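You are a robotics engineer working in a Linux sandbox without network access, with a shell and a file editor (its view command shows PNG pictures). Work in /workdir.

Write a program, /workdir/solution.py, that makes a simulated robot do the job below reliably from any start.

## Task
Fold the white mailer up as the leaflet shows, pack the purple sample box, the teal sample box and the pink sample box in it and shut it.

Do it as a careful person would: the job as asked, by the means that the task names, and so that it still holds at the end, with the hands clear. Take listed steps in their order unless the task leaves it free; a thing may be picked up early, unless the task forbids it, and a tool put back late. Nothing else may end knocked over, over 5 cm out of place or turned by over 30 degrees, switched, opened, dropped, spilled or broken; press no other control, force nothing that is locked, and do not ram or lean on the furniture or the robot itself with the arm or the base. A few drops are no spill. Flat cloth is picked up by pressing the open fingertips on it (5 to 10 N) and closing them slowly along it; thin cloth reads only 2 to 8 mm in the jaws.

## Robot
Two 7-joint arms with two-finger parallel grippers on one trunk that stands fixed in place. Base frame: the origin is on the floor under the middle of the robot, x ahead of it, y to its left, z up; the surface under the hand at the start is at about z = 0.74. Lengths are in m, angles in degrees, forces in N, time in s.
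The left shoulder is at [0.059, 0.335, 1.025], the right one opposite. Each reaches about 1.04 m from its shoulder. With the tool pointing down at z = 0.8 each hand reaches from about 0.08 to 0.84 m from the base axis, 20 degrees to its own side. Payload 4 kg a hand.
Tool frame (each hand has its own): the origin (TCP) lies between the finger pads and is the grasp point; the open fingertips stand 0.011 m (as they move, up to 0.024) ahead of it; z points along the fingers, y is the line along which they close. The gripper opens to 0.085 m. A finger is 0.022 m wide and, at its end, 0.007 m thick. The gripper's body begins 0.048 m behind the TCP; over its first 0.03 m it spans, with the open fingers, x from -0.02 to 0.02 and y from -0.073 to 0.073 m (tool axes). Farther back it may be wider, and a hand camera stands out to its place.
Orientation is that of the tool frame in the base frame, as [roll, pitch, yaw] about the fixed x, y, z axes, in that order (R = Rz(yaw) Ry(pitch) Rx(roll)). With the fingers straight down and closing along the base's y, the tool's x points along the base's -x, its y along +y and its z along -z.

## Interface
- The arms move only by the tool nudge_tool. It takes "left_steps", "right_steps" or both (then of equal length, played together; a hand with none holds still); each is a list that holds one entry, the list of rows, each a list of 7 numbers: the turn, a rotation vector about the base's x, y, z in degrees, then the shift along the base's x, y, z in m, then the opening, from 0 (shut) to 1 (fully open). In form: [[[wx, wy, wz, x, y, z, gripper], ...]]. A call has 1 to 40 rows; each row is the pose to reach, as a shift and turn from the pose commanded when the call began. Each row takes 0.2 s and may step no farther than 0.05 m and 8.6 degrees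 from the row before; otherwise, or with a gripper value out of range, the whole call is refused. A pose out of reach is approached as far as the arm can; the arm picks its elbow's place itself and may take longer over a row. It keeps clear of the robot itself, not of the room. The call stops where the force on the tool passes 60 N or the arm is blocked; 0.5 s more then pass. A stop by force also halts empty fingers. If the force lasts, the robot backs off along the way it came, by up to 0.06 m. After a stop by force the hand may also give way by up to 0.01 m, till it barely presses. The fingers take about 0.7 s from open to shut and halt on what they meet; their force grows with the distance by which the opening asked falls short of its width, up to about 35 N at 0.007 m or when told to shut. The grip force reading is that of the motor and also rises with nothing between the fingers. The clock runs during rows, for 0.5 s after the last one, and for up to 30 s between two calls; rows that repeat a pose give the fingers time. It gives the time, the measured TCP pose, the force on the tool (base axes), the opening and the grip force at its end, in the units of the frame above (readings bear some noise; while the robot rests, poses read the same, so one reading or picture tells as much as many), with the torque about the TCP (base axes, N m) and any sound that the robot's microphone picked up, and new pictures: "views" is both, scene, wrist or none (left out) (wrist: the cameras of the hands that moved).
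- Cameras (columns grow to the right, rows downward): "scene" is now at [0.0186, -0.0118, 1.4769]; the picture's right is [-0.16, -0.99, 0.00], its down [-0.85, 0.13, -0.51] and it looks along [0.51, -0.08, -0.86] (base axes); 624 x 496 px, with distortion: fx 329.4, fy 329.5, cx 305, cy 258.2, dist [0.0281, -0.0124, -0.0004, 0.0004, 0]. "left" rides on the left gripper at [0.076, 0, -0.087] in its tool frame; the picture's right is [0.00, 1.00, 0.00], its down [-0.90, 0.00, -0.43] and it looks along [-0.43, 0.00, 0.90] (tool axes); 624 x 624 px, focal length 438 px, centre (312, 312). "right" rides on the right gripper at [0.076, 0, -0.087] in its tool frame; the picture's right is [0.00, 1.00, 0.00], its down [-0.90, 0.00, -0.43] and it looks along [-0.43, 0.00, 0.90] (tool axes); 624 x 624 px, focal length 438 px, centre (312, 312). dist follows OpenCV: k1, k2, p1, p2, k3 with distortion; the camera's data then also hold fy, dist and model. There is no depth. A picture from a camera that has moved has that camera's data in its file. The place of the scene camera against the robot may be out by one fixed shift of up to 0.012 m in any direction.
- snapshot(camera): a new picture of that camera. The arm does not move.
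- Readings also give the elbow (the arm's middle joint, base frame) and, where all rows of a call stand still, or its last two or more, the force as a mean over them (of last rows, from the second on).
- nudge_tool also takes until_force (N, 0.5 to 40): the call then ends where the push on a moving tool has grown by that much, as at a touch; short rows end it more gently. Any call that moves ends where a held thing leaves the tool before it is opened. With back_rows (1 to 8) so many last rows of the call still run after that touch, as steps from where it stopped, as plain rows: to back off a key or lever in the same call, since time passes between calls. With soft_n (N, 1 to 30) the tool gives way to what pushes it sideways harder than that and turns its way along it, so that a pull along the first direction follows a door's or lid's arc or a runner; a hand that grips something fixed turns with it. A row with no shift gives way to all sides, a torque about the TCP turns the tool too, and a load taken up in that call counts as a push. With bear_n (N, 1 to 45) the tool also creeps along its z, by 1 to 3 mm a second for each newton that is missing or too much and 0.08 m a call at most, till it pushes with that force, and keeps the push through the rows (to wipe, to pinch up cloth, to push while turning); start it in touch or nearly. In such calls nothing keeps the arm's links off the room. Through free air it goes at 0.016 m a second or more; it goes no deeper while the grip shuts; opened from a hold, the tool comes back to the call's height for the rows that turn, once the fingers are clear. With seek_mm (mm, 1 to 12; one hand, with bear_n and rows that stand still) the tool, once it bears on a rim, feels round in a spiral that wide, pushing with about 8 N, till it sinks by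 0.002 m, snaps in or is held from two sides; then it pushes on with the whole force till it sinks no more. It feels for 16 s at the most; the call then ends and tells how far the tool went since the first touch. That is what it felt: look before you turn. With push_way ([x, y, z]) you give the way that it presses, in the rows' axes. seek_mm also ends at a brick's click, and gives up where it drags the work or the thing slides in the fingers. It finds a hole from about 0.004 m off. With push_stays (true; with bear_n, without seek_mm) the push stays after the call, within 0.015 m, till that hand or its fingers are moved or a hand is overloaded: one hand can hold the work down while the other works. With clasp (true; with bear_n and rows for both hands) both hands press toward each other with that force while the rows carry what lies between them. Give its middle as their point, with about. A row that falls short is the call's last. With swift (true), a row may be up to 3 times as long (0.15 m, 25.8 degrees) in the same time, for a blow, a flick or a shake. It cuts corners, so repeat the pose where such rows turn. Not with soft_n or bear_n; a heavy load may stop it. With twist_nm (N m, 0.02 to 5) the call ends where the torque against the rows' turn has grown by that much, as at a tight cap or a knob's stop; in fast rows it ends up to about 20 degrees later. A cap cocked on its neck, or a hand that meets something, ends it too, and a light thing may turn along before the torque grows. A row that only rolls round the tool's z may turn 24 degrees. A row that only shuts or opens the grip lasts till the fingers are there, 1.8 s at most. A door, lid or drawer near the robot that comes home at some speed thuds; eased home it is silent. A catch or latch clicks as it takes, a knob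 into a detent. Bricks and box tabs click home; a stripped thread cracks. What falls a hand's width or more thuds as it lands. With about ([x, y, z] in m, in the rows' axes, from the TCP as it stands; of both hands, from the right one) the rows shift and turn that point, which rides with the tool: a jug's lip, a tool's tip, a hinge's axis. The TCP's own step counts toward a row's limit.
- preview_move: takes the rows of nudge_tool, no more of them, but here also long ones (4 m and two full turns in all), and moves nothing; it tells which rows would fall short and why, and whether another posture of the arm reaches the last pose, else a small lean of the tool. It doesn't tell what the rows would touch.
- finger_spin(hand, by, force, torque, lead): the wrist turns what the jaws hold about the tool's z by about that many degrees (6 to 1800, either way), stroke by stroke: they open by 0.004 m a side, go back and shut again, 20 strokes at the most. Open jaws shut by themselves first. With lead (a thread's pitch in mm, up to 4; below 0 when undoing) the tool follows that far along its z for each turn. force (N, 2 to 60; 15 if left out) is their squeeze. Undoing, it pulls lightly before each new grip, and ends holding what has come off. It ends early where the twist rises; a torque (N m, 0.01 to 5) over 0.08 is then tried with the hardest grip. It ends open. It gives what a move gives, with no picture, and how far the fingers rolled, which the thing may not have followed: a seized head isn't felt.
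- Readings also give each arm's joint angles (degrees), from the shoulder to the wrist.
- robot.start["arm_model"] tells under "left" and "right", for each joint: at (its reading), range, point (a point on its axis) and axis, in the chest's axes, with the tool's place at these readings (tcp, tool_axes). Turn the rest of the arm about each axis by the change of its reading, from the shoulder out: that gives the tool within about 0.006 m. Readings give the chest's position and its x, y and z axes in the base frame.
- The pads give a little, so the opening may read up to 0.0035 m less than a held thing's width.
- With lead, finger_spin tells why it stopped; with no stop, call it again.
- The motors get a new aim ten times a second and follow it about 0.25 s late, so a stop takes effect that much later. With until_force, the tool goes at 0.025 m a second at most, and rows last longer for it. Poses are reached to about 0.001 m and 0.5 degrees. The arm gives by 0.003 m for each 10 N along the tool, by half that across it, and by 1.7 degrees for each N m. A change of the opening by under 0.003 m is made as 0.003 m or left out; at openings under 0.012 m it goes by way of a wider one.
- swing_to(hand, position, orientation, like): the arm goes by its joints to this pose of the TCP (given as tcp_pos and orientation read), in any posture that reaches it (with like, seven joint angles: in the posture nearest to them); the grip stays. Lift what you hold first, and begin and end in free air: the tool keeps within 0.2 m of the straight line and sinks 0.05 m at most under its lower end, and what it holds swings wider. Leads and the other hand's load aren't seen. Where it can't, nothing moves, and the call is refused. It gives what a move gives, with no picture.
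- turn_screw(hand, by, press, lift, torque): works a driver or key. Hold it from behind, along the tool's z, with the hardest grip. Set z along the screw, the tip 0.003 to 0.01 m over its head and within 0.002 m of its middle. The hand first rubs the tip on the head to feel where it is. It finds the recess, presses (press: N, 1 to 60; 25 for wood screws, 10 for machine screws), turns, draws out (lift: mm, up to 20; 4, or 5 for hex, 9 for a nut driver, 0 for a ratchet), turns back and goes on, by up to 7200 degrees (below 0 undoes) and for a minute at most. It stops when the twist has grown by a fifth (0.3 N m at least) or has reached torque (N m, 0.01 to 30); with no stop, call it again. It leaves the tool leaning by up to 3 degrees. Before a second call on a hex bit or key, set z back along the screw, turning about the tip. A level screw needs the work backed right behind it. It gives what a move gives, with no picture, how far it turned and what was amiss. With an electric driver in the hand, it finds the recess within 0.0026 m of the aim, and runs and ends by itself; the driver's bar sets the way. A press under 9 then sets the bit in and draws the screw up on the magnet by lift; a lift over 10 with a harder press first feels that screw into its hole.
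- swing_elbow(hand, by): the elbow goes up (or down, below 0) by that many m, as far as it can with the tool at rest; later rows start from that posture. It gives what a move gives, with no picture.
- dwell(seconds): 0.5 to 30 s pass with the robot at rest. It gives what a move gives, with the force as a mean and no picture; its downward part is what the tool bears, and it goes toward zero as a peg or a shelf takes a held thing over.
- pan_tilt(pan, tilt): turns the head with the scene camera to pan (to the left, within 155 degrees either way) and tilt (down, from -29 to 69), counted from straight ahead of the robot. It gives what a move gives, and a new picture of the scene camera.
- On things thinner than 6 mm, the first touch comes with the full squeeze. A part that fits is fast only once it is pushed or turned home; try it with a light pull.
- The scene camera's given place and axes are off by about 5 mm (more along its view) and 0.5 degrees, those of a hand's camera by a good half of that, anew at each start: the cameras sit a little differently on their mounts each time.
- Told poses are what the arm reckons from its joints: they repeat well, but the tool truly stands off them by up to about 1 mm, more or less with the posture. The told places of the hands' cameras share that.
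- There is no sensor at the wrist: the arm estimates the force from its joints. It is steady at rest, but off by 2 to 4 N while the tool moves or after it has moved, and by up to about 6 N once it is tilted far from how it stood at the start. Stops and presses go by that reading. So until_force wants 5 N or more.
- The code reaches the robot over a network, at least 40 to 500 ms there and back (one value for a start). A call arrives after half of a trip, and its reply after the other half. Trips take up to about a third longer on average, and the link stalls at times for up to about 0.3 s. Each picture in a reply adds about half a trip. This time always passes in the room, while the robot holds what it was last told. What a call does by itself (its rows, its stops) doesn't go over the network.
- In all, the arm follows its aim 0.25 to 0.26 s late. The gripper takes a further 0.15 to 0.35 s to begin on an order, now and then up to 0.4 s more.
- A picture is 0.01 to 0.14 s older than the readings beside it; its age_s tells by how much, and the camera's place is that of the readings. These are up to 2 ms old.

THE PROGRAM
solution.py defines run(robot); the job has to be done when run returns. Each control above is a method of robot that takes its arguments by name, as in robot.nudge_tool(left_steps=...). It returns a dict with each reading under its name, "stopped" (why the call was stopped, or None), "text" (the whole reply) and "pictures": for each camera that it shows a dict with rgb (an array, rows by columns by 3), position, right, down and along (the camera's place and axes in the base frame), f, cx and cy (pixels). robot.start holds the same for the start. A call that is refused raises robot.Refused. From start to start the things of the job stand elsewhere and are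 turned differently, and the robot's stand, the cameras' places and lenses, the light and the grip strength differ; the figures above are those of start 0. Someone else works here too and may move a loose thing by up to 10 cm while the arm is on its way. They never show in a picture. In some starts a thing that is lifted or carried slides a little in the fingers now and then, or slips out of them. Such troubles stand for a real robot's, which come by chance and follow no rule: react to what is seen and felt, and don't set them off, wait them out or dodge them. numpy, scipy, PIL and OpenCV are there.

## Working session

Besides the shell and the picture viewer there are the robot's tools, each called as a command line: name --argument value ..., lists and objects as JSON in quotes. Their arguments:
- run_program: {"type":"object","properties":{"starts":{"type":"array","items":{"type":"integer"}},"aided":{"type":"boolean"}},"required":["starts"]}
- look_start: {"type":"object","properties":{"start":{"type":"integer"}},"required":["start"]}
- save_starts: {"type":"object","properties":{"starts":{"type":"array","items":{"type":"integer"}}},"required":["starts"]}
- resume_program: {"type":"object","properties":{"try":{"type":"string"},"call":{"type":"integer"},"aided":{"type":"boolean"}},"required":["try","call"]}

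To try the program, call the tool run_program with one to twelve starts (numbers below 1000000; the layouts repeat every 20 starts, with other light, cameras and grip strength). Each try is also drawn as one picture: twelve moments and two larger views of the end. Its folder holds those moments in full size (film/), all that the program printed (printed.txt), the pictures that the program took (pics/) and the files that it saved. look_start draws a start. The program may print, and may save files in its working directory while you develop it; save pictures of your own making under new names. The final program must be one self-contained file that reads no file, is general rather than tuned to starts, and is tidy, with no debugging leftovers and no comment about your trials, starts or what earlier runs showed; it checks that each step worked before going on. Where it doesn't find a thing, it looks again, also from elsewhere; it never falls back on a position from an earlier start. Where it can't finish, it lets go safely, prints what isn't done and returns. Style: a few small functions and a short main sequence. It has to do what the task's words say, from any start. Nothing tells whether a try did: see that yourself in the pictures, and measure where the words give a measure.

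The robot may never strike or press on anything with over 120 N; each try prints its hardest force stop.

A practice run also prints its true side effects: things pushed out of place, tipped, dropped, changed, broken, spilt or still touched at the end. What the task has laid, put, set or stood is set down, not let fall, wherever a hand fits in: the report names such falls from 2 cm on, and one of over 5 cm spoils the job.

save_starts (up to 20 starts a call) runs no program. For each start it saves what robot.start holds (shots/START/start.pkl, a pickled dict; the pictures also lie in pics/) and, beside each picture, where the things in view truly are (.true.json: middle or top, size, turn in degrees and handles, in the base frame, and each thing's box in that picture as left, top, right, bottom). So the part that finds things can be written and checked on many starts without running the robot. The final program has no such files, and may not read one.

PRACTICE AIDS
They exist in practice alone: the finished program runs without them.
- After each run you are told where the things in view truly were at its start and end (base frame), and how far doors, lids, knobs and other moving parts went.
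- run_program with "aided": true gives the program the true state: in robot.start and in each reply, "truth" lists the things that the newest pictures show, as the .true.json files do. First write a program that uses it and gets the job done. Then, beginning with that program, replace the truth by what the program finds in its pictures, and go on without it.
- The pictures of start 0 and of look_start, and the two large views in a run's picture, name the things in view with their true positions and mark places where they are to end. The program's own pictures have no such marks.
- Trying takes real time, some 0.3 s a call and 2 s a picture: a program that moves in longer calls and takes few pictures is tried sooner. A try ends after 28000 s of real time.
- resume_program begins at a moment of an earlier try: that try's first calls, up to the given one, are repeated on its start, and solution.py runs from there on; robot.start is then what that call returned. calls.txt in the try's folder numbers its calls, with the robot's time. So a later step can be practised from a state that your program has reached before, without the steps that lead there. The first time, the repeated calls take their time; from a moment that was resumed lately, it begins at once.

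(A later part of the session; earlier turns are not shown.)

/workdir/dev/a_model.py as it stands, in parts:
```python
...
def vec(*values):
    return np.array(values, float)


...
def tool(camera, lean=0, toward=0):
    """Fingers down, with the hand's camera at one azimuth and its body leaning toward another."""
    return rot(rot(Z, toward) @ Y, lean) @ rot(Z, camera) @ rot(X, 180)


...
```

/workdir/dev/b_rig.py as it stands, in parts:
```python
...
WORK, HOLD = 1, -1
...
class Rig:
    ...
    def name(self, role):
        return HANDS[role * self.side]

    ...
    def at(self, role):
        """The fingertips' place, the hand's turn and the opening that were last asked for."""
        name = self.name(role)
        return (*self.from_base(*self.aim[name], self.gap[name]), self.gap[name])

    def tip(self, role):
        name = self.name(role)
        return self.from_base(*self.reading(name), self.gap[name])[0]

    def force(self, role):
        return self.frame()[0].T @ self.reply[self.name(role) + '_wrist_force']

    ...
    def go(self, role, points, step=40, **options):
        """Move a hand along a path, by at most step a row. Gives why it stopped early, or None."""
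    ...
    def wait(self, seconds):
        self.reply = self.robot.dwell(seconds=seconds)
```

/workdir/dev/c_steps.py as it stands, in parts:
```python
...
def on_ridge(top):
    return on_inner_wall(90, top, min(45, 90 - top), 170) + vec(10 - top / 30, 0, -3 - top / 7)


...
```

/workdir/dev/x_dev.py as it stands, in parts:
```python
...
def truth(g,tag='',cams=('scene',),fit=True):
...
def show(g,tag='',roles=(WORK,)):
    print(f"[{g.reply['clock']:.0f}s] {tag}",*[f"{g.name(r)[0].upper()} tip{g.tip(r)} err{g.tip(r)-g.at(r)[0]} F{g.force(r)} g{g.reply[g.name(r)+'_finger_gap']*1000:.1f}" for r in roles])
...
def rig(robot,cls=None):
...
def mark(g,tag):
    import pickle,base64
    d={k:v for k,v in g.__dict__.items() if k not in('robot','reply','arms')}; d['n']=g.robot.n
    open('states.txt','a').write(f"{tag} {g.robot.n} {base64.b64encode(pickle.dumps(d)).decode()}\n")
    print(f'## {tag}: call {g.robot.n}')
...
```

resume_program --try "034_start19" --call 169 --aided true

```text
start 19: the program ran to its end; ended at 379 s after 30 calls; force stops 0; side effects: mailer right front ear is still touched; mailer right back ear is still touched; picture: runs/036_start19/film.png
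truly, at the start (base frame, m): white mailer middle [0.503, 0.064, 0.741], turned -90.0 degrees; purple sample box middle [0.577, 0.346, 0.748], turned -86.0 degrees; white mailer inside top [0.507, 0.064, 0.743], turned -90.0 degrees; teal sample box middle [0.703, 0.358, 0.748], turned 169.0 degrees; pink sample box middle [0.738, -0.131, 0.748], turned 98.0 degrees; white mailer right front ear middle [0.415, -0.045, 0.741], turned to -0.0 degrees (shut 90.0, open 0.0); white mailer right outer wall middle [0.502, -0.056, 0.741], turned to -0.0 degrees (shut 90.0, open 0.0); white mailer right wall top middle [0.501, -0.091, 0.741], turned to 0.0 degrees (shut 90.0, open 0.0); white mailer right inner wall middle [0.501, -0.125, 0.741], turned to 0.0 degrees (shut 90.0, open 0.0); white mailer front wall middle [0.415, 0.065, 0.741], turned to 0.0 degrees (shut 90.0, open 0.0); white mailer right back ear middle [0.588, -0.046, 0.741], turned to 0.0 degrees (shut 90.0, open 0.0); roller bush middle [0.65, 0.57, 0.745], turned -90.0 degrees; white mailer back wall middle [0.591, 0.064, 0.741], turned to -0.0 degrees (shut 90.0, open 0.0); pinch roller middle [0.73, 0.53, 0.751], turned -90.0 degrees; roller bush middle [0.65, 0.63, 0.745], turned -90.0 degrees; white mailer left inner wall middle [0.504, 0.253, 0.741], turned to 0.0 degrees (shut 90.0, open 0.0)
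truly, at the end (base frame, m): white mailer middle [0.517, 0.091, 0.741], turned -95.0 degrees; purple sample box middle [0.577, 0.346, 0.748], turned -86.0 degrees; white mailer inside top [0.521, 0.091, 0.743], turned -95.0 degrees; teal sample box middle [0.703, 0.358, 0.748], turned 169.0 degrees; pink sample box middle [0.738, -0.131, 0.748], turned 98.0 degrees; white mailer left inner wall middle [0.526, 0.187, 0.809], turned to 66.8 degrees (shut 90.0, open 0.0); white mailer right back ear middle [0.543, -0.001, 0.773], turned to 80.0 degrees (shut 90.0, open 0.0); white mailer right front ear middle [0.471, 0.002, 0.775], turned to 72.1 degrees (shut 90.0, open 0.0); white mailer left wall top middle [0.529, 0.216, 0.796], turned to 40.1 degrees (shut 90.0, open 0.0); white mailer right lid wing middle [0.574, -0.015, 0.859], turned to -1.5 degrees (shut 90.0, open 0.0); white mailer left front ear middle [0.489, 0.18, 0.775], turned to 87.0 degrees (shut 90.0, open 0.0); white mailer right outer wall middle [0.506, -0.028, 0.748], turned to 12.1 degrees (shut 90.0, open 0.0); white mailer right wall top middle [0.503, -0.062, 0.756], turned to 0.8 degrees (shut 90.0, open 0.0); white mailer left outer wall middle [0.527, 0.198, 0.767], turned to 53.2 degrees (shut 90.0, open 0.0); white mailer left lid wing middle [0.592, 0.185, 0.859], turned to 0.2 degrees (shut 90.0, open 0.0); white mailer right inner wall middle [0.501, -0.088, 0.777], turned to 27.9 degrees (shut 90.0, open 0.0)
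truly, parts that move: white mailer right front ear turns from 90 (shut) to 0 (open) degrees: -0 at the start, -3.9 to 148.1 on the way, 72.1 at the end; white mailer right outer wall turns from 90 (shut) to 0 (open) degrees: -0 at the start, -0.4 to 90.8 on the way, 12.1 at the end; white mailer right wall top turns from 90 (shut) to 0 (open) degrees: 0 at the start, -0.2 to 11.1 on the way, 0.8 at the end; white mailer right inner wall turns from 90 (shut) to 0 (open) degrees: 0 at the start, 0 to 61.3 on the way, 27.9 at the end; white mailer front wall turns from 90 (shut) to 0 (open) degrees: 0 at the start, 0 to 136.7 on the way, 89.4 at the end; white mailer right back ear turns from 90 (shut) to 0 (open) degrees: 0 at the start, -2.1 to 148.1 on the way, 80 at the end; white mailer back wall turns from 90 (shut) to 0 (open) degrees: -0 at the start, -0 to 92.4 on the way, 90.7 at the end; white mailer left inner wall turns from 90 (shut) to 0 (open) degrees: 0 at the start, -0.2 to 112.6 on the way, 66.8 at the end
  T start [514.6  85.8 -94. ] z741 t0 front=91 LBE=90 LFE=90 LI=111 LO=90 LT=69 RBE=84 RFE=72 RI=28 RO=4
[362s] eased L tip[ 84.9 -12.9  21.6] err[-0.4 -0.6 -0.5] F[ 0.6 -1.5  0.5] g14.4
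  T  [514.6  86.  -94. ] z742 t0 front=91 LBE=90 LFE=90 LI=110 LO=90 LT=66 RBE=84 RFE=72 RI=28 RO=4
[364s] press L tip[ 85.  -12.   14.3] err[-0.3  0.3  0.3] F[ 0.5 -0.9  0.7] g14.1
  T  [514.6  86.  -94. ] z741 t0 front=91 LBE=90 LFE=90 LI=111 LO=90 LT=65 RBE=84 RFE=72 RI=28 RO=4
[366s] press L tip[ 84.6 -12.2   8.2] err[-0.7  0.1  0.2] F[1.1 0.3 0. ] g14.1
  T  [514.6  86.  -94. ] z741 t0 front=91 LBE=90 LFE=90 LI=112 LO=90 LT=65 RBE=84 RFE=72 RI=28 RO=4
[367s] press L tip[ 84.4 -12.7   6. ] err[-0.9 -0.4  3. ] F[ 1.9 -3.3  8.2] g14.1
  T  [514.6  86.  -94. ] z741 t0 front=91 LBE=90 LFE=90 LI=111 LO=90 LT=65 RBE=84 RFE=72 RI=28 RO=4
[369s] press L tip[ 83.8 -12.7   5.6] err[-1.5 -0.3  7.6] F[ 1.  -5.9 16.2] g14.4
  T  [514.8  86.  -94. ] z741 t0 front=91 LBE=90 LFE=90 LI=111 LO=90 LT=65 RBE=84 RFE=72 RI=28 RO=4
[371s] press L tip[ 82.9 -12.1   5.2] err[-2.4  0.2 12.2] F[ 1.1 -9.1 26.5] g15.7
  T  [514.8  86.  -94. ] z741 t0 front=91 LBE=90 LFE=90 LI=111 LO=90 LT=65 RBE=84 RFE=72 RI=28 RO=4
[372s] press L tip[ 82.6 -12.    5. ] err[-2.8  0.3 16. ] F[  2.2 -10.7  32.5] g16.0
  T  [514.8  86.  -94. ] z741 t0 front=91 LBE=90 LFE=90 LI=111 LO=90 LT=65 RBE=84 RFE=72 RI=28 RO=4
   ! 192 nudge_tool stopped in row 1 (left hand): the held thing left the tool; the commanded pose is now the measured one
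  T  [514.8  87.3 -94. ] z741 t0 front=89 LBE=89 LFE=89 LI=99 LO=88 LT=58 RBE=82 RFE=72 RI=28 RO=11
  T up [517.3  91.  -95.1] z741 t0 LFE=87 LI=67 LO=53 LT=40 RBE=80 RFE=72 RI=28 RO=12
```

```bash
cd /workdir && cat > dev/e.py <<'EOF'
def run(robot):
    g=rig(robot)
    W=('scene',g.name(WORK))
    g.go(WORK, [(*g.at(WORK)[:2], 13)]); show(g,'eased'); truth(g,cams=W,fit=False)
    p=g.at(WORK)[0]
    g.go(WORK, [([p[0],18,24],tool(90,25,270))],step=6); show(g,'slid'); truth(g,cams=W,fit=False)
    for z in (16,11,6,1,-4,-8):
        g.go(WORK, [[p[0],18,z]],step=4); show(g,'press'); truth(g,cams=W,fit=False)
    g.go(WORK, [[p[0],18,20]]);g.go(WORK, [(*g.at(WORK)[:2], 45)]); truth(g,cams=W,fit=False)
    g.go(WORK, [g.at(WORK)[0] + 70 * Z], step=20); truth(g,'up',cams=W,fit=False)
EOF
dev/mk dev/e.py
```

```text
(no output)
```

resume_program --try "034_start19" --call 169 --aided true

```text
start 19: the program ran to its end; ended at 382 s after 32 calls; force stops 0; side effects: mailer right front ear is still touched; mailer right back ear is still touched; mailer lid is still touched; mailer right dust is still touched; picture: runs/037_start19/film.png
truly, at the start (base frame, m): white mailer middle [0.503, 0.064, 0.741], turned -90.0 degrees; purple sample box middle [0.577, 0.346, 0.748], turned -86.0 degrees; white mailer inside top [0.507, 0.064, 0.743], turned -90.0 degrees; teal sample box middle [0.703, 0.358, 0.748], turned 169.0 degrees; pink sample box middle [0.738, -0.131, 0.748], turned 98.0 degrees; white mailer right front ear middle [0.415, -0.045, 0.741], turned to -0.0 degrees (shut 90.0, open 0.0); white mailer right outer wall middle [0.502, -0.056, 0.741], turned to -0.0 degrees (shut 90.0, open 0.0); white mailer right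 wall top middle [0.501, -0.091, 0.741], turned to 0.0 degrees (shut 90.0, open 0.0); white mailer right inner wall middle [0.501, -0.125, 0.741], turned to 0.0 degrees (shut 90.0, open 0.0); white mailer front wall middle [0.415, 0.065, 0.741], turned to 0.0 degrees (shut 90.0, open 0.0); white mailer right back ear middle [0.588, -0.046, 0.741], turned to 0.0 degrees (shut 90.0, open 0.0); roller bush middle [0.65, 0.57, 0.745], turned -90.0 degrees; white mailer back wall middle [0.591, 0.064, 0.741], turned to -0.0 degrees (shut 90.0, open 0.0); pinch roller middle [0.73, 0.53, 0.751], turned -90.0 degrees; roller bush middle [0.65, 0.63, 0.745], turned -90.0 degrees; white mailer left inner wall middle [0.504, 0.253, 0.741], turned to 0.0 degrees (shut 90.0, open 0.0)
truly, at the end (base frame, m): white mailer middle [0.516, 0.086, 0.742], turned -94.0 degrees; purple sample box middle [0.577, 0.346, 0.748], turned -86.0 degrees; white mailer inside top [0.52, 0.086, 0.743], turned -94.0 degrees; teal sample box middle [0.703, 0.358, 0.748], turned 169.0 degrees; pink sample box middle [0.738, -0.131, 0.748], turned 98.0 degrees; white mailer left inner wall middle [0.523, 0.183, 0.809], turned to 68.2 degrees (shut 90.0, open 0.0); white mailer right back ear middle [0.541, -0.003, 0.771], turned to 84.3 degrees (shut 90.0, open 0.0); white mailer left lid wing middle [0.586, 0.181, 0.86], turned to 0.2 degrees (shut 90.0, open 0.0); white mailer right front ear middle [0.478, -0.004, 0.771], turned to 71.7 degrees (shut 90.0, open 0.0); white mailer left wall top middle [0.525, 0.212, 0.796], turned to 40.2 degrees (shut 90.0, open 0.0); white mailer right lid wing middle [0.572, -0.019, 0.859], turned to -1.5 degrees (shut 90.0, open 0.0); white mailer left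 back ear middle [0.553, 0.17, 0.772], turned to 87.2 degrees (shut 90.0, open 0.0); white mailer right outer wall middle [0.507, -0.033, 0.742], turned to 0.5 degrees (shut 90.0, open 0.0); white mailer left outer wall middle [0.524, 0.193, 0.767], turned to 52.8 degrees (shut 90.0, open 0.0); white mailer left front ear middle [0.492, 0.174, 0.771], turned to 88.3 degrees (shut 90.0, open 0.0); white mailer lid middle [0.579, 0.081, 0.859], turned to -8.3 degrees (shut 90.0, open 0.0)
truly, parts that move: white mailer right front ear turns from 90 (shut) to 0 (open) degrees: -0 at the start, -0 to 71.9 on the way, 71.7 at the end; white mailer right outer wall turns from 90 (shut) to 0 (open) degrees: -0 at the start, -0 to 4.2 on the way, 0.5 at the end; white mailer right wall top turns from 90 (shut) to 0 (open) degrees: 0 at the start, 0 to 0.8 on the way, 0.8 at the end; white mailer right inner wall turns from 90 (shut) to 0 (open) degrees: 0 at the start, 0 to 28 on the way, 28 at the end; white mailer front wall turns from 90 (shut) to 0 (open) degrees: 0 at the start, 0 to 91.4 on the way, 91.3 at the end; white mailer right back ear turns from 90 (shut) to 0 (open) degrees: 0 at the start, 0 to 84.5 on the way, 84.3 at the end; white mailer back wall turns from 90 (shut) to 0 (open) degrees: -0 at the start, -0 to 90.6 on the way, 90.5 at the end; white mailer left inner wall turns from 90 (shut) to 0 (open) degrees: 0 at the start, 0 to 114.9 on the way, 68.2 at the end
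  T start [514.6  85.8 -94. ] z741 t0 front=91 LBE=90 LFE=90 LI=111 LO=90 LT=69 RBE=84 RFE=72 RI=28 RO=4
[362s] eased L tip[ 85.  -12.6  21.8] err[-0.3 -0.3 -0.3] F[ 0.5 -1.2 -0.1] g13.1
  T  [514.6  86.  -94. ] z742 t0 front=91 LBE=90 LFE=90 LI=110 LO=90 LT=66 RBE=84 RFE=72 RI=28 RO=4
[366s] slid L tip[85.2 18.3 24. ] err[-0.1  0.3  0. ] F[ 1.2  0.  -1. ] g13.1
  T  [515.4  86.  -94. ] z742 t0 back=90 LBE=90 LFE=90 LI=115 LO=90 LT=61 RBE=84 RFE=72 RO=4
[367s] press L tip[85.8 17.3 16.4] err[ 0.5 -0.7  0.4] F[ 0.8 -1.3  0.9] g13.1
  T  [515.4  86.  -94. ] z741 t0 back=90 LBE=90 LFE=90 LI=115 LO=90 LT=63 RBE=84 RFE=72 RO=4
[370s] press L tip[85.4 18.  11.9] err[0.1 0.  0.9] F[ 1.  -2.2 -0.3] g13.1
  T  [515.4  86.  -94. ] z742 t0 back=90 LBE=90 LFE=90 LI=114 LO=90 LT=63 RBE=84 RFE=72 RO=4
[371s] press L tip[85.6 18.4  7.7] err[0.3 0.4 1.7] F[ 1.1 -0.9  2.5] g13.1
  T  [515.6  86.  -94. ] z741 t0 back=90 front=91 LBE=90 LFE=90 LI=114 LO=90 LT=63 RBE=84 RFE=72 RO=4
[373s] press L tip[85.5 18.5  6.9] err[0.1 0.5 5.9] F[ 2.1 -3.4 11.4] g12.8
  T  [515.6  86.  -94. ] z741 t0 back=90 front=91 LBE=90 LFE=90 LI=110 LO=90 LT=67 RBE=84 RFE=72 RO=4
[375s] press L tip[85.1 18.6  6.5] err[-0.3  0.6 10.5] F[ 3.1 -5.8 19.5] g13.1
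  T  [515.6  86.  -94. ] z741 t0 back=90 front=91 LBE=90 LFE=90 LI=108 LO=90 LT=69 RBE=84 RFE=72 RO=4
[376s] press L tip[84.5 18.5  6.5] err[-0.8  0.5 14.5] F[ 3.6 -7.6 27.2] g13.1
  T  [515.6  86.  -94. ] z741 t0 back=91 front=91 LBE=90 LFE=90 LI=108 LO=90 LT=70 RBE=84 RFE=72 RO=4
  T  [515.7  86.  -94. ] z742 t0 back=90 LBE=89 LFE=90 LI=100 LO=88 LT=59 RBE=84 RFE=72 RO=4
  T up [515.7  86.  -94. ] z742 t0 LBE=87 LFE=88 LI=68 LO=53 LT=40 lid=-8 RBE=84 RFE=72
```

```bash
cd /workdir && cat > dev/e.py <<'EOF'
def run(robot):
    g=rig(robot)
    W=('scene',g.name(WORK))
    def grip(): print('    grip',g.reply[g.name(WORK)+'_finger_force'])
    p=g.at(WORK)[0]
    for gap in (8,6.5,5):
        g.go(WORK, [(*g.at(WORK)[:2], 14)]); g.go(WORK,[[*p[:2],34]],step=6)
        g.go(WORK, [(*g.at(WORK)[:2], gap)]); g.wait(0.5); show(g,f'pinch {gap}'); grip(); truth(g,cams=W,fit=False)
        for z in (24,14,6):
            g.go(WORK, [[*p[:2],z]],step=3); show(g,'slide'); truth(g,cams=W,fit=False)
        g.go(WORK, [g.tip(WORK)],step=10)
    g.go(WORK, [(*g.at(WORK)[:2], 45)]); truth(g,cams=W,fit=False)
    g.go(WORK, [g.at(WORK)[0] + 70 * Z], step=20); truth(g,'up',cams=W,fit=False)
EOF
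dev/mk dev/e.py
```

```text
(no output)
```

resume_program --try "034_start19" --call 169 --aided true

```text
start 19: the program ran to its end; ended at 405 s after 55 calls; force stops 0; side effects: mailer right front ear is still touched; mailer right back ear is still touched; mailer right dust is still touched; picture: runs/038_start19/film.png
truly, at the start (base frame, m): white mailer middle [0.503, 0.064, 0.741], turned -90.0 degrees; purple sample box middle [0.577, 0.346, 0.748], turned -86.0 degrees; white mailer inside top [0.507, 0.064, 0.743], turned -90.0 degrees; teal sample box middle [0.703, 0.358, 0.748], turned 169.0 degrees; pink sample box middle [0.738, -0.131, 0.748], turned 98.0 degrees; white mailer right front ear middle [0.415, -0.045, 0.741], turned to -0.0 degrees (shut 90.0, open 0.0); white mailer right outer wall middle [0.502, -0.056, 0.741], turned to -0.0 degrees (shut 90.0, open 0.0); white mailer right wall top middle [0.501, -0.091, 0.741], turned to 0.0 degrees (shut 90.0, open 0.0); white mailer right inner wall middle [0.501, -0.125, 0.741], turned to 0.0 degrees (shut 90.0, open 0.0); white mailer front wall middle [0.415, 0.065, 0.741], turned to 0.0 degrees (shut 90.0, open 0.0); white mailer right back ear middle [0.588, -0.046, 0.741], turned to 0.0 degrees (shut 90.0, open 0.0); roller bush middle [0.65, 0.57, 0.745], turned -90.0 degrees; white mailer back wall middle [0.591, 0.064, 0.741], turned to -0.0 degrees (shut 90.0, open 0.0); pinch roller middle [0.73, 0.53, 0.751], turned -90.0 degrees; roller bush middle [0.65, 0.63, 0.745], turned -90.0 degrees; white mailer left inner wall middle [0.504, 0.253, 0.741], turned to 0.0 degrees (shut 90.0, open 0.0)
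truly, at the end (base frame, m): white mailer middle [0.516, 0.086, 0.742], turned -94.0 degrees; purple sample box middle [0.577, 0.346, 0.748], turned -86.0 degrees; white mailer inside top [0.52, 0.086, 0.743], turned -94.0 degrees; teal sample box middle [0.703, 0.358, 0.748], turned 169.0 degrees; pink sample box middle [0.738, -0.131, 0.748], turned 98.0 degrees; white mailer left inner wall middle [0.522, 0.182, 0.808], turned to 71.0 degrees (shut 90.0, open 0.0); white mailer right back ear middle [0.541, -0.003, 0.771], turned to 84.2 degrees (shut 90.0, open 0.0); white mailer right front ear middle [0.479, -0.004, 0.771], turned to 72.7 degrees (shut 90.0, open 0.0); white mailer left wall top middle [0.524, 0.212, 0.796], turned to 40.2 degrees (shut 90.0, open 0.0); white mailer right lid wing middle [0.573, -0.018, 0.859], turned to -1.4 degrees (shut 90.0, open 0.0); white mailer left front ear middle [0.492, 0.174, 0.771], turned to 88.3 degrees (shut 90.0, open 0.0); white mailer left lid wing middle [0.585, 0.182, 0.86], turned to 0.1 degrees (shut 90.0, open 0.0); white mailer right outer wall middle [0.508, -0.033, 0.742], turned to 0.8 degrees (shut 90.0, open 0.0); white mailer left outer wall middle [0.523, 0.194, 0.768], turned to 52.8 degrees (shut 90.0, open 0.0); white mailer left back ear middle [0.553, 0.17, 0.772], turned to 87.4 degrees (shut 90.0, open 0.0); white mailer right wall top middle [0.506, -0.068, 0.742], turned to 0.8 degrees (shut 90.0, open 0.0)
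truly, parts that move: white mailer right front ear turns from 90 (shut) to 0 (open) degrees: -0 at the start, -0 to 73 on the way, 72.7 at the end; white mailer right outer wall turns from 90 (shut) to 0 (open) degrees: -0 at the start, -0 to 4.5 on the way, 0.8 at the end; white mailer right wall top turns from 90 (shut) to 0 (open) degrees: 0 at the start, 0 to 0.8 on the way, 0.8 at the end; white mailer right inner wall turns from 90 (shut) to 0 (open) degrees: 0 at the start, 0 to 28 on the way, 27.9 at the end; white mailer front wall turns from 90 (shut) to 0 (open) degrees: 0 at the start, 0 to 92.3 on the way, 92.3 at the end; white mailer right back ear turns from 90 (shut) to 0 (open) degrees: 0 at the start, 0 to 84.5 on the way, 84.2 at the end; white mailer back wall turns from 90 (shut) to 0 (open) degrees: -0 at the start, -0 to -0 on the way, -0 at the end; white mailer left inner wall turns from 90 (shut) to 0 (open) degrees: 0 at the start, 0 to 119.4 on the way, 71 at the end
  T start [514.6  85.8 -94. ] z741 t0 front=91 LBE=90 LFE=90 LI=111 LO=90 LT=69 RBE=84 RFE=72 RI=28 RO=4
[367s] pinch 8 L tip[ 85.4 -12.1  33.4] err[ 0.1  0.2 -0.6] F[ 0.6 -1.1 -1.1] g9.1
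    grip 23.8
  T  [514.8  86.  -94. ] z742 t1 front=91 LBE=90 LFE=90 LI=116 LO=90 LT=64 RBE=84 RFE=72 RO=4
[369s] slide L tip[ 85.6 -12.   31.8] err[0.3 0.3 7.8] F[ 2.5 -6.  15.4] g9.1
  T  [514.8  86.  -94. ] z741 t0 front=91 LBE=90 LFE=90 LI=116 LO=90 LT=64 RBE=84 RFE=72 RO=4
[371s] slide L tip[ 85.6 -11.8  31.1] err[ 0.3  0.5 17.1] F[  4.2 -11.6  32.5] g9.1
  T  [515.1  86.  -94. ] z741 t0 front=91 LBE=90 LFE=90 LI=115 LO=90 LT=65 RBE=84 RFE=72 RO=4
[373s] slide L tip[ 86.3 -10.4   9.8] err[0.9 1.9 3.8] F[ 3.4 -1.5  5.7] g9.1
  T  [515.3  86.  -94. ] z741 t0 front=91 LBE=90 LFE=90 LI=113 LO=90 LT=67 RBE=84 RFE=73 RI=28 RO=4
[380s] pinch 6.5 L tip[ 85.8 -12.8  34.6] err[ 0.5 -0.5  0.6] F[ 2.2  0.2 -0.3] g9.1
    grip 8.1
  T  [515.6  86.5 -94. ] z742 t1 front=91 LBE=90 LFE=90 LI=119 LO=90 LT=60 RBE=84 RFE=73 RO=4
[383s] slide L tip[ 86.  -12.2  30.8] err[0.7 0.1 6.8] F[ 4.2 -5.1 11.5] g9.1
  T  [515.6  86.3 -94. ] z741 t0 front=91 LBE=90 LFE=90 LI=119 LO=90 LT=61 RBE=84 RFE=73 RO=4
[385s] slide L tip[ 86.  -11.5  30.2] err[ 0.7  0.8 16.2] F[  5.4 -12.4  32.2] g9.1
  T  [515.8  86.3 -94. ] z741 t0 front=91 LBE=90 LFE=90 LI=117 LO=90 LT=62 RBE=84 RFE=73 RO=4
[387s] slide L tip[ 86.1 -10.1  25. ] err[ 0.8  2.2 19. ] F[ 7.2 -9.1 34. ] g9.1
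  T  [515.8  86.  -94. ] z741 t0 front=91 LBE=90 LFE=90 LI=115 LO=90 LT=65 RBE=84 RFE=73 RO=4
[393s] pinch 5 L tip[ 85.7 -12.7  34. ] err[ 0.4 -0.4 -0. ] F[ 2.1 -1.3 -1.5] g9.1
    grip 13.1
  T  [515.8  86.6 -93.7] z742 t1 front=91 LBE=90 LFE=90 LI=119 LO=90 LT=61 RBE=84 RFE=73 RO=4
[395s] slide L tip[ 86.2 -12.9  32.2] err[ 0.9 -0.6  8.2] F[ 7.  -6.5 15.2] g9.1
  T  [516.1  86.5 -94. ] z741 t0 front=91 LBE=90 LFE=90 LI=119 LO=90 LT=61 RBE=84 RFE=73 RO=4
[398s] slide L tip[ 86.3 -10.6  26.5] err[ 1.   1.7 12.5] F[ 6.  -7.9 23.5] g9.1
  T  [516.1  86.3 -94. ] z741 t0 front=91 LBE=90 LFE=90 LI=117 LO=90 LT=62 RBE=84 RFE=73 RO=4
[400s] slide L tip[86.  -9.4 20.5] err[ 0.7  2.9 14.5] F[ 6.8 -5.4 26.1] g9.1
  T  [516.1  86.3 -94. ] z741 t0 front=91 LBE=90 LFE=90 LI=115 LO=90 LT=64 RBE=84 RFE=73 RI=28 RO=4
  T  [516.1  86.3 -94. ] z742 t0 front=91 LBE=89 LFE=90 LI=101 LO=88 LT=57 RBE=84 RFE=73 RI=28 RO=4
  T up [516.   86.3 -94. ] z742 t0 LBE=87 LFE=88 LI=71 LO=53 LT=40 RBE=84 RFE=73
```

```bash
cd /workdir && dev/res 034 walls && cat > dev/e.py <<'EOF'
def run(robot):
    g=rig(robot)
    W=('scene',g.name(WORK))
    g.go(WORK, [on_ridge(top) for top in range(40, 91, 10)], step=3)
    g.wait(3); show(g,'flat'); truth(g,cams=W,fit=False)
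    g.go(WORK, [[76,-10,70],[70,-10,72]],step=5); show(g,'eased'); truth(g,cams=W,fit=False)
    g.go(WORK, [[38,-10,70]],step=5); show(g,'slid'); truth(g,cams=W,fit=False)
    def P(a,r=30):
        hand=tool(0,np.interp(a,[0,90],[0,3]),180)
        return vec(81.3-r*np.cos(np.radians(a))-1.5*np.sin(np.radians(a)),-10,66-r*np.sin(np.radians(a)))-11*hand[:,0],hand
    for A in ((0,10,20,30),(38,46,54,62),(68,74,80),(84,88,92)):
        g.go(WORK,[P(a) for a in A]); show(g,f'roll {A[-1]}'); truth(g,cams=W,fit=False)
    mark(g,'rolled')
    p=g.at(WORK)[0]
    for z in (30,24,18,12,6):
        g.go(WORK, [[*p[:2],z]],step=3); show(g,'press'); truth(g,cams=W,fit=False)
        if g.force(WORK)[2]>28: break
    g.go(WORK, [[*p[:2],40],[40,-10,50],[40,-10,110]],step=15); truth(g,'up',cams=W,fit=False)
EOF
dev/mk dev/e.py
```

```text
walls 145
```

resume_program --try "034_start19" --call 145 --aided true

```text
start 19: the program ran to its end; ended at 364 s after 42 calls; force stops 0; side effects: none; picture: runs/039_start19/film.png
truly, at the start (base frame, m): white mailer middle [0.503, 0.064, 0.741], turned -90.0 degrees; purple sample box middle [0.577, 0.346, 0.748], turned -86.0 degrees; white mailer inside top [0.507, 0.064, 0.743], turned -90.0 degrees; teal sample box middle [0.703, 0.358, 0.748], turned 169.0 degrees; pink sample box middle [0.738, -0.131, 0.748], turned 98.0 degrees; white mailer right front ear middle [0.415, -0.045, 0.741], turned to -0.0 degrees (shut 90.0, open 0.0); white mailer right outer wall middle [0.502, -0.056, 0.741], turned to -0.0 degrees (shut 90.0, open 0.0); white mailer right wall top middle [0.501, -0.091, 0.741], turned to 0.0 degrees (shut 90.0, open 0.0); white mailer right inner wall middle [0.501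, -0.125, 0.741], turned to 0.0 degrees (shut 90.0, open 0.0); white mailer front wall middle [0.415, 0.065, 0.741], turned to 0.0 degrees (shut 90.0, open 0.0); white mailer right back ear middle [0.588, -0.046, 0.741], turned to 0.0 degrees (shut 90.0, open 0.0); roller bush middle [0.65, 0.57, 0.745], turned -90.0 degrees; white mailer back wall middle [0.591, 0.064, 0.741], turned to -0.0 degrees (shut 90.0, open 0.0); pinch roller middle [0.73, 0.53, 0.751], turned -90.0 degrees; roller bush middle [0.65, 0.63, 0.745], turned -90.0 degrees; white mailer left inner wall middle [0.504, 0.253, 0.741], turned to 0.0 degrees (shut 90.0, open 0.0)
truly, at the end (base frame, m): white mailer middle [0.515, 0.133, 0.741], turned -96.0 degrees; purple sample box middle [0.577, 0.346, 0.748], turned -86.0 degrees; white mailer inside top [0.519, 0.133, 0.743], turned -96.0 degrees; teal sample box middle [0.703, 0.358, 0.748], turned 169.0 degrees; pink sample box middle [0.738, -0.131, 0.748], turned 98.0 degrees; white mailer right inner wall middle [0.496, -0.045, 0.778], turned to 27.7 degrees (shut 90.0, open 0.0); white mailer right wall top middle [0.499, -0.019, 0.757], turned to 0.8 degrees (shut 90.0, open 0.0); white mailer right back ear middle [0.545, 0.039, 0.776], turned to 75.6 degrees (shut 90.0, open 0.0); white mailer right outer wall middle [0.502, 0.015, 0.749], turned to 13.1 degrees (shut 90.0, open 0.0); white mailer right front ear middle [0.467, 0.044, 0.775], turned to 69.0 degrees (shut 90.0, open 0.0); white mailer lid middle [0.599, 0.125, 0.856], turned to -0.6 degrees (shut 90.0, open 0.0); white mailer right lid wing middle [0.589, 0.025, 0.856], turned to -1.4 degrees (shut 90.0, open 0.0); white mailer front wall middle [0.453, 0.14, 0.772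], turned to 80.2 degrees (shut 90.0, open 0.0); white mailer left inner wall middle [0.524, 0.231, 0.812], turned to 64.8 degrees (shut 90.0, open 0.0); white mailer back wall middle [0.578, 0.127, 0.772], turned to 76.6 degrees (shut 90.0, open 0.0); white mailer tuck flap middle [0.618, 0.123, 0.936], turned to 1.0 degrees (shut 90.0, open 0.0)
truly, parts that move: white mailer right front ear turns from 90 (shut) to 0 (open) degrees: -0 at the start, -3.9 to 148.1 on the way, 69 at the end; white mailer right outer wall turns from 90 (shut) to 0 (open) degrees: -0 at the start, -0.4 to 90.8 on the way, 13.1 at the end; white mailer right wall top turns from 90 (shut) to 0 (open) degrees: 0 at the start, -0.2 to 11.1 on the way, 0.8 at the end; white mailer right inner wall turns from 90 (shut) to 0 (open) degrees: 0 at the start, 0 to 61.3 on the way, 27.7 at the end; white mailer front wall turns from 90 (shut) to 0 (open) degrees: 0 at the start, 0 to 136.7 on the way, 80.2 at the end; white mailer right back ear turns from 90 (shut) to 0 (open) degrees: 0 at the start, -2.1 to 148.1 on the way, 75.6 at the end; white mailer back wall turns from 90 (shut) to 0 (open) degrees: -0 at the start, -0 to 92.4 on the way, 76.6 at the end; white mailer left inner wall turns from 90 (shut) to 0 (open) degrees: 0 at the start, -0.2 to 116.4 on the way, 64.8 at the end
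  T start [514.1  86.  -94. ] z741 t0 front=92 LBE=94 LFE=94 LI=70 LO=90 RBE=83 RFE=71
[337s] flat L tip[ 78.9 -11.7  66.8] err[ 2.4  0.3 16.6] F[ 9.8 -9.6 32.6] g0.0
  T  [514.  86. -94.] z741 t0 LBE=90 LFE=90 LI=31 LO=90 LT=70 RBE=83 RFE=71 RO=3
[339s] eased L tip[ 69.8 -10.2  71.9] err[-0.2 -0.2 -0.1] F[ 1.8 -0.5  0.8] g0.0
  T  [514.  86. -94.] z741 t0 LBE=89 LFE=90 LI=41 LO=86 LT=48 RBE=83 RFE=71
[342s] slid L tip[ 37.8 -10.3  69.7] err[-0.2 -0.3 -0.3] F[ 2.5 -0.6  1.1] g0.0
  T  [514.1  86.  -94. ] z741 t0 front=92 LBE=89 LFE=90 LI=49 LO=81 LT=50 lid=-9 RBE=83 RFE=71
[344s] roll 30 L tip[ 42.3 -10.1  52.6] err[-1.3 -0.1  1.8] F[-1.1 -1.5  4.6] g0.0
  T  [514.4  86.  -94. ] z741 t0 back=91 front=92 LBE=89 LFE=89 LI=70 LO=79 LT=52 RBE=83 RFE=71 RO=3
[346s] roll 62 L tip[47.3 -8.9 46.1] err[-7.6  1.1  7. ] F[-8.8 -3.6 11.7] g0.0
  T  [515.4  88.  -94. ] z741 t0 back=91 front=92 LBE=89 LFE=89 LI=109 LO=84 LT=21 RBE=83 RFE=71 RO=3
[348s] roll 80 L tip[53.5 -7.6 43.5] err[-10.1   2.4   7.6] F[-9.4 -0.2 12.4] g0.0
  T  [517.2  94.  -94. ] z741 t0 back=91 front=92 LBE=89 LFE=89 LI=116 LO=85 LT=16 RBE=76 RFE=64 RO=2
   ! 166 nudge_tool stopped in row 3 (right hand): the held thing left the tool; the commanded pose is now the measured one
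[351s] roll 92 L tip[69.2 -8.7 36. ] err[-0.7  1.3  0.6] F[-1.4 -1.   0.4] g0.0
  T  [517.6 101.6 -91.1] z741 t0 back=84 front=91 LBE=89 LFE=89 LI=104 LO=88 LT=47 RBE=76 RFE=56 RO=2
## rolled: call 169
[354s] press L tip[ 70.  -10.4  30.5] err[ 0.1 -0.4  0.5] F[ 0.2 -0.8 -0.6] g0.0
  T  [516.6 102.4 -90.7] z742 t0 back=84 front=91 LBE=89 LFE=89 LI=103 LO=88 LT=52 RBE=76 RFE=55 RO=2
[355s] press L tip[69.4 -9.7 24.5] err[-0.4  0.3  0.5] F[ 1.6 -1.1  1.6] g0.0
  T  [516.6 102.4 -90.7] z741 t0 back=84 front=91 LBE=89 LFE=90 LI=103 LO=88 LT=55 RBE=76 RFE=55 RO=2
[357s] press L tip[70.1 -9.8 18.7] err[0.2 0.2 0.7] F[ 1.7 -1.1  0.2] g0.0
  T  [516.4 102.4 -90.7] z741 t0 back=84 front=91 LBE=89 LFE=90 LI=105 LO=89 LT=56 RBE=76 RFE=55 RO=2
[358s] press L tip[69.5 -9.8 12.7] err[-0.4  0.2  0.7] F[ 1.6 -0.8  1.6] g0.0
  T  [516.4 102.4 -90.7] z741 t0 back=84 front=91 LBE=89 LFE=90 LI=106 LO=89 LT=57 RBE=76 RFE=55 RO=2
[360s] press L tip[ 70.  -10.    6.5] err[ 0.2 -0.   0.5] F[ 1.1 -0.8  0.8] g0.0
  T  [516.4 102.4 -90.7] z742 t0 back=83 front=91 LBE=89 LFE=90 LI=107 LO=89 LT=57 RBE=76 RFE=55 RO=2
  T up [514.8 133.2 -95.9] z741 t0 back=77 front=80 LI=65 RBE=76 RFE=69 RI=28 RO=13
```

```bash
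cd /workdir && dev/res 034 shut-1 && cat > dev/e.py <<'EOF'
def run(robot):
    g=rig(robot)
    W=('scene',g.name(WORK))
    g.go(WORK, [(*g.at(WORK)[:2], 14)]); 
    def astride(yaw,z):
        a=np.radians(yaw)
        return [85,np.interp(yaw,[0,63],[-12,-12]),z],tool(90-yaw,np.interp(yaw,[0,40],[20,0]),270),(13+22*np.sin(a))/np.cos(a)
    for A in ((0,10,20,30),(36,42,48),(52,56,60,63)):
        g.go(WORK,[astride(a,np.interp(a,[0,40],[24,42])) for a in A]); show(g,f'yaw {A[-1]}'); truth(g,cams=W,fit=False)
    for z in (36,30,24,18,12,6):
        g.go(WORK, [astride(63,z)],step=3); show(g,'press'); truth(g,cams=W,fit=False)
        if g.force(WORK)[2]>28: break
    g.go(WORK, [astride(63,45),(*astride(63,45)[:2],85)]); g.go(WORK, [g.at(WORK)[0] + 70 * Z], step=20); truth(g,'up',cams=W,fit=False)
EOF
dev/mk dev/e.py
```

```text
shut-1 169
```

resume_program --try "034_start19" --call 169 --aided true

```text
start 19: the program ran to its end; ended at 383 s after 33 calls; force stops 0; side effects: mailer right front ear is still touched; mailer right back ear is still touched; mailer left roll is still touched; mailer left inner is still touched; mailer lid is still touched; picture: runs/040_start19/film.png
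truly, at the start (base frame, m): white mailer middle [0.503, 0.064, 0.741], turned -90.0 degrees; purple sample box middle [0.577, 0.346, 0.748], turned -86.0 degrees; white mailer inside top [0.507, 0.064, 0.743], turned -90.0 degrees; teal sample box middle [0.703, 0.358, 0.748], turned 169.0 degrees; pink sample box middle [0.738, -0.131, 0.748], turned 98.0 degrees; white mailer right front ear middle [0.415, -0.045, 0.741], turned to -0.0 degrees (shut 90.0, open 0.0); white mailer right outer wall middle [0.502, -0.056, 0.741], turned to -0.0 degrees (shut 90.0, open 0.0); white mailer right wall top middle [0.501, -0.091, 0.741], turned to 0.0 degrees (shut 90.0, open 0.0); white mailer right inner wall middle [0.501, -0.125, 0.741], turned to 0.0 degrees (shut 90.0, open 0.0); white mailer front wall middle [0.415, 0.065, 0.741], turned to 0.0 degrees (shut 90.0, open 0.0); white mailer right back ear middle [0.588, -0.046, 0.741], turned to 0.0 degrees (shut 90.0, open 0.0); roller bush middle [0.65, 0.57, 0.745], turned -90.0 degrees; white mailer back wall middle [0.591, 0.064, 0.741], turned to -0.0 degrees (shut 90.0, open 0.0); pinch roller middle [0.73, 0.53, 0.751], turned -90.0 degrees; roller bush middle [0.65, 0.63, 0.745], turned -90.0 degrees; white mailer left inner wall middle [0.504, 0.253, 0.741], turned to 0.0 degrees (shut 90.0, open 0.0)
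truly, at the end (base frame, m): white mailer middle [0.518, 0.097, 0.766], turned -92.0 degrees; purple sample box middle [0.577, 0.346, 0.748], turned -86.0 degrees; white mailer inside top [0.522, 0.097, 0.768], turned -92.0 degrees; teal sample box middle [0.703, 0.358, 0.748], turned 169.0 degrees; pink sample box middle [0.738, -0.131, 0.748], turned 98.0 degrees; white mailer left wall top middle [0.521, 0.181, 0.857], turned to 40.6 degrees (shut 90.0, open 0.0); white mailer left inner wall middle [0.52, 0.149, 0.85], turned to 67.8 degrees (shut 90.0, open 0.0); white mailer left outer wall middle [0.521, 0.183, 0.823], turned to 72.6 degrees (shut 90.0, open 0.0); white mailer right front ear middle [0.479, 0.001, 0.77], turned to 71.9 degrees (shut 90.0, open 0.0); white mailer right back ear middle [0.546, 0.001, 0.77], turned to 77.3 degrees (shut 90.0, open 0.0); white mailer left back ear middle [0.553, 0.17, 0.82], turned to 88.0 degrees (shut 90.0, open 0.0); white mailer right outer wall middle [0.512, -0.019, 0.742], turned to 17.2 degrees (shut 90.0, open 0.0); white mailer right lid wing middle [0.575, -0.035, 0.851], turned to -1.4 degrees (shut 90.0, open 0.0); white mailer left lid wing middle [0.582, 0.157, 0.908], turned to 0.2 degrees (shut 90.0, open 0.0); white mailer right wall top middle [0.511, -0.054, 0.742], turned to 0.8 degrees (shut 90.0, open 0.0); white mailer right inner wall middle [0.51, -0.084, 0.758], turned to 27.9 degrees (shut 90.0, open 0.0)
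truly, parts that move: white mailer right front ear turns from 90 (shut) to 0 (open) degrees: -0 at the start, -0 to 72.1 on the way, 71.9 at the end; white mailer right outer wall turns from 90 (shut) to 0 (open) degrees: -0 at the start, -0 to 17.2 on the way, 17.2 at the end; white mailer right wall top turns from 90 (shut) to 0 (open) degrees: 0 at the start, 0 to 0.8 on the way, 0.8 at the end; white mailer right inner wall turns from 90 (shut) to 0 (open) degrees: 0 at the start, 0 to 28 on the way, 27.9 at the end; white mailer front wall turns from 90 (shut) to 0 (open) degrees: 0 at the start, 0 to 91.4 on the way, 91.3 at the end; white mailer right back ear turns from 90 (shut) to 0 (open) degrees: 0 at the start, 0 to 84.6 on the way, 77.3 at the end; white mailer back wall turns from 90 (shut) to 0 (open) degrees: -0 at the start, -0 to -0 on the way, -0 at the end; white mailer left inner wall turns from 90 (shut) to 0 (open) degrees: 0 at the start, 0 to 113.1 on the way, 67.8 at the end
  T start [514.6  85.8 -94. ] z741 t0 front=91 LBE=90 LFE=90 LI=111 LO=90 LT=69 RBE=84 RFE=72 RI=28 RO=4
[364s] yaw 30 L tip[ 83.9 -12.4  37. ] err[-1.1 -0.4 -0.5] F[-1.3 -2.8 -1.9] g28.0
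  T  [515.1  86.  -94. ] z742 t0 front=91 LBE=90 LFE=90 LI=110 LO=90 LT=60 RBE=84 RFE=72 RO=4
[366s] yaw 48 L tip[ 84.9 -11.6  42.3] err[-0.1  0.4  0.3] F[ 0.6 -1.4  1.9] g44.8
  T  [516.1  86.7 -94.3] z741 t0 front=91 LBE=90 LFE=90 LI=113 LO=90 LT=55 RBE=84 RFE=72 RO=4
[369s] yaw 63 L tip[ 85.2 -11.8  42.7] err[0.2 0.2 0.7] F[ 1.5 -0.8  2.1] g72.3
  T  [516.1  86.8 -94.7] z741 t0 front=91 LBE=90 LFE=90 LI=113 LO=90 LT=57 RBE=85 RFE=72 RO=4
[370s] press L tip[ 85.  -11.6  37.5] err[0.  0.4 1.5] F[2.2 0.7 3. ] g72.3
  T  [516.1  86.8 -94.7] z741 t0 front=91 LBE=90 LFE=90 LI=111 LO=90 LT=61 RBE=85 RFE=72 RO=4
[372s] press L tip[ 85.  -12.   30.3] err[0.  0.  0.3] F[ 2.3 -0.5  1.7] g72.3
  T  [516.1  86.8 -94.7] z741 t0 front=91 LBE=90 LFE=90 LI=111 LO=90 LT=62 RBE=84 RFE=72 RO=4
[373s] press L tip[ 84.9 -11.4  24.4] err[-0.1  0.6  0.4] F[ 2.3 -1.6  2.7] g72.3
  T  [516.1  86.8 -94.7] z741 t0 front=91 LBE=90 LFE=90 LI=112 LO=90 LT=63 RBE=84 RFE=72 RO=4
[375s] press L tip[ 85.5 -11.3  19.9] err[0.5 0.7 1.9] F[ 3.4 -1.2  4.7] g72.8
  T  [516.1  86.8 -94.7] z741 t0 front=91 LBE=90 LFE=90 LI=113 LO=90 LT=63 RBE=84 RFE=72 RO=4
[377s] press L tip[ 86.1 -10.8  17.7] err[1.1 1.2 5.7] F[ 3.5 -0.4 11.2] g73.6
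  T  [516.1  86.9 -94.3] z741 t0 front=91 LBE=90 LFE=90 LI=113 LO=90 LT=64 RBE=84 RFE=72 RO=4
[378s] press L tip[ 85.8 -10.2  15.9] err[0.8 1.8 9.9] F[ 4.1 -2.9 19.6] g74.4
  T  [516.1  86.9 -94.3] z741 t0 front=91 LBE=90 LFE=90 LI=111 LO=90 LT=65 RBE=84 RFE=72 RO=4
  T up [517.7  97.3 -92.2] z766 t16 LBE=88 LFE=88 LI=68 LO=73 LT=41 RBE=77 RFE=72 RO=17
```

```bash
cd /workdir && dev/res 034 shut-1 && cat > dev/e.py <<'EOF'
def run(robot):
    g=rig(robot)
    W=('scene',g.name(WORK))
    g.go(WORK, [(*g.at(WORK)[:2], 13)]); 
    p=g.at(WORK)[0]
    g.go(WORK, [([p[0],10,34],tool(90,30,270)),([p[0],30,38],tool(90,38,270))],step=6); show(g,'slid'); truth(g,cams=W,fit=False); mark(g,'slid')
    for z in (30,24,18,13,8,3,-2):
        g.go(WORK, [[p[0],30,z]],step=4); show(g,'press'); truth(g,cams=W,fit=False)
        if g.force(WORK)[2]>30: break
    g.go(WORK, [[p[0],30,36]]);g.go(WORK, [(*g.at(WORK)[:2], 45)]); truth(g,cams=W,fit=False)
    g.go(WORK, [g.at(WORK)[0] + 70 * Z], step=20); truth(g,'up',cams=W,fit=False)
EOF
dev/mk dev/e.py
```

```text
shut-1 169
```

resume_program --try "034_start19" --call 169 --aided true

```text
start 19: the program ran to its end; ended at 383 s after 33 calls; force stops 0; side effects: mailer right front ear is still touched; mailer right back ear is still touched; mailer lid is still touched; mailer right dust is still touched; picture: runs/041_start19/film.png
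truly, at the start (base frame, m): white mailer middle [0.503, 0.064, 0.741], turned -90.0 degrees; purple sample box middle [0.577, 0.346, 0.748], turned -86.0 degrees; white mailer inside top [0.507, 0.064, 0.743], turned -90.0 degrees; teal sample box middle [0.703, 0.358, 0.748], turned 169.0 degrees; pink sample box middle [0.738, -0.131, 0.748], turned 98.0 degrees; white mailer right front ear middle [0.415, -0.045, 0.741], turned to -0.0 degrees (shut 90.0, open 0.0); white mailer right outer wall middle [0.502, -0.056, 0.741], turned to -0.0 degrees (shut 90.0, open 0.0); white mailer right wall top middle [0.501, -0.091, 0.741], turned to 0.0 degrees (shut 90.0, open 0.0); white mailer right inner wall middle [0.501, -0.125, 0.741], turned to 0.0 degrees (shut 90.0, open 0.0); white mailer front wall middle [0.415, 0.065, 0.741], turned to 0.0 degrees (shut 90.0, open 0.0); white mailer right back ear middle [0.588, -0.046, 0.741], turned to 0.0 degrees (shut 90.0, open 0.0); roller bush middle [0.65, 0.57, 0.745], turned -90.0 degrees; white mailer back wall middle [0.591, 0.064, 0.741], turned to -0.0 degrees (shut 90.0, open 0.0); pinch roller middle [0.73, 0.53, 0.751], turned -90.0 degrees; roller bush middle [0.65, 0.63, 0.745], turned -90.0 degrees; white mailer left inner wall middle [0.504, 0.253, 0.741], turned to 0.0 degrees (shut 90.0, open 0.0)
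truly, at the end (base frame, m): white mailer middle [0.516, 0.087, 0.742], turned -95.0 degrees; purple sample box middle [0.577, 0.346, 0.748], turned -86.0 degrees; white mailer inside top [0.52, 0.086, 0.743], turned -95.0 degrees; teal sample box middle [0.703, 0.358, 0.748], turned 169.0 degrees; pink sample box middle [0.738, -0.131, 0.748], turned 98.0 degrees; white mailer left lid wing middle [0.587, 0.181, 0.86], turned to 0.2 degrees (shut 90.0, open 0.0); white mailer left inner wall middle [0.524, 0.183, 0.809], turned to 67.2 degrees (shut 90.0, open 0.0); white mailer right back ear middle [0.541, -0.003, 0.771], turned to 84.0 degrees (shut 90.0, open 0.0); white mailer right front ear middle [0.478, -0.004, 0.771], turned to 71.0 degrees (shut 90.0, open 0.0); white mailer right lid wing middle [0.572, -0.018, 0.859], turned to -1.5 degrees (shut 90.0, open 0.0); white mailer right outer wall middle [0.507, -0.033, 0.742], turned to 0.5 degrees (shut 90.0, open 0.0); white mailer left back ear middle [0.554, 0.17, 0.772], turned to 87.2 degrees (shut 90.0, open 0.0); white mailer lid middle [0.579, 0.082, 0.859], turned to -8.1 degrees (shut 90.0, open 0.0); white mailer left outer wall middle [0.525, 0.194, 0.767], turned to 52.8 degrees (shut 90.0, open 0.0); white mailer left front ear middle [0.493, 0.174, 0.771], turned to 88.3 degrees (shut 90.0, open 0.0); white mailer right wall top middle [0.504, -0.068, 0.742], turned to 0.8 degrees (shut 90.0, open 0.0)
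truly, parts that move: white mailer right front ear turns from 90 (shut) to 0 (open) degrees: -0 at the start, -0 to 71.8 on the way, 71 at the end; white mailer right outer wall turns from 90 (shut) to 0 (open) degrees: -0 at the start, -0 to 4.2 on the way, 0.5 at the end; white mailer right wall top turns from 90 (shut) to 0 (open) degrees: 0 at the start, 0 to 0.8 on the way, 0.8 at the end; white mailer right inner wall turns from 90 (shut) to 0 (open) degrees: 0 at the start, 0 to 28 on the way, 27.9 at the end; white mailer front wall turns from 90 (shut) to 0 (open) degrees: 0 at the start, 0 to 91.4 on the way, 91.4 at the end; white mailer right back ear turns from 90 (shut) to 0 (open) degrees: 0 at the start, 0 to 84.7 on the way, 84 at the end; white mailer back wall turns from 90 (shut) to 0 (open) degrees: -0 at the start, -0 to 90.6 on the way, 90.5 at the end; white mailer left inner wall turns from 90 (shut) to 0 (open) degrees: 0 at the start, 0 to 114.4 on the way, 67.2 at the end
  T start [514.6  85.8 -94. ] z741 t0 front=91 LBE=90 LFE=90 LI=111 LO=90 LT=69 RBE=84 RFE=72 RI=28 RO=4
[365s] slid L tip[84.7 29.9 38.4] err[-0.7 -0.1  0.4] F[ 0.5 -2.7  0.1] g13.1
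  T  [516.6  86.8 -94.7] z741 t0 back=90 front=91 LBE=90 LFE=90 LI=114 LO=90 LT=59 RBE=85 RFE=71 RO=4
## slid: call 174
[367s] press L tip[85.2 30.4 30. ] err[-0.1  0.4  0. ] F[ 0.9 -0.7  0.9] g13.1
  T  [516.6  86.8 -94.7] z741 t0 back=90 front=91 LBE=90 LFE=90 LI=113 LO=90 LT=62 RBE=85 RFE=71 RO=4
[368s] press L tip[85.5 29.8 23.1] err[ 0.2 -0.2 -0.9] F[ 1.2 -1.8  0.1] g13.1
  T  [516.6  86.8 -94.7] z741 t0 back=90 front=91 LBE=90 LFE=90 LI=114 LO=90 LT=63 RBE=85 RFE=71 RO=4
[371s] press L tip[85.  30.2 18.4] err[-0.3  0.2  0.4] F[0.4 0.1 1.2] g13.1
  T  [516.6  86.8 -94.7] z741 t0 back=90 front=91 LBE=90 LFE=90 LI=113 LO=90 LT=63 RBE=85 RFE=71 RO=4
[372s] press L tip[84.7 30.  17.1] err[-0.6  0.   4.1] F[ 0.7 -2.5  7.8] g13.1
  T  [516.6  86.8 -94.7] z741 t0 back=90 front=91 LBE=90 LFE=90 LI=107 LO=90 LT=70 RBE=85 RFE=71 RO=4
[374s] press L tip[84.6 29.9 16.5] err[-0.7 -0.1  8.5] F[ 1.7 -4.9 17.2] g13.1
  T  [516.6  86.8 -94.7] z741 t0 back=90 front=91 LBE=90 LFE=90 LI=106 LO=90 LT=70 RBE=85 RFE=71 RO=4
[375s] press L tip[84.4 29.7 16.2] err[-0.9 -0.3 13.2] F[ 2.3 -6.6 27.1] g13.1
  T  [516.6  86.8 -94.7] z741 t0 back=90 front=91 LBE=90 LFE=90 LI=106 LO=90 LT=70 RBE=84 RFE=71 RO=4
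[377s] press L tip[84.3 29.8 15.9] err[-1.  -0.2 17.9] F[ 3.4 -8.2 35. ] g13.1
  T  [516.6  86.8 -94.7] z741 t0 back=91 front=91 LBE=90 LFE=90 LI=106 LO=90 LT=71 RBE=84 RFE=71 RO=4
  T  [516.6  86.8 -94.7] z741 t0 back=90 front=91 LBE=89 LFE=89 LI=95 LO=88 LT=57 RBE=84 RFE=71 RO=4
  T up [516.   87.  -94.7] z742 t0 LBE=87 LFE=88 LI=67 LO=53 LT=40 lid=-8 RBE=84 RFE=71
```

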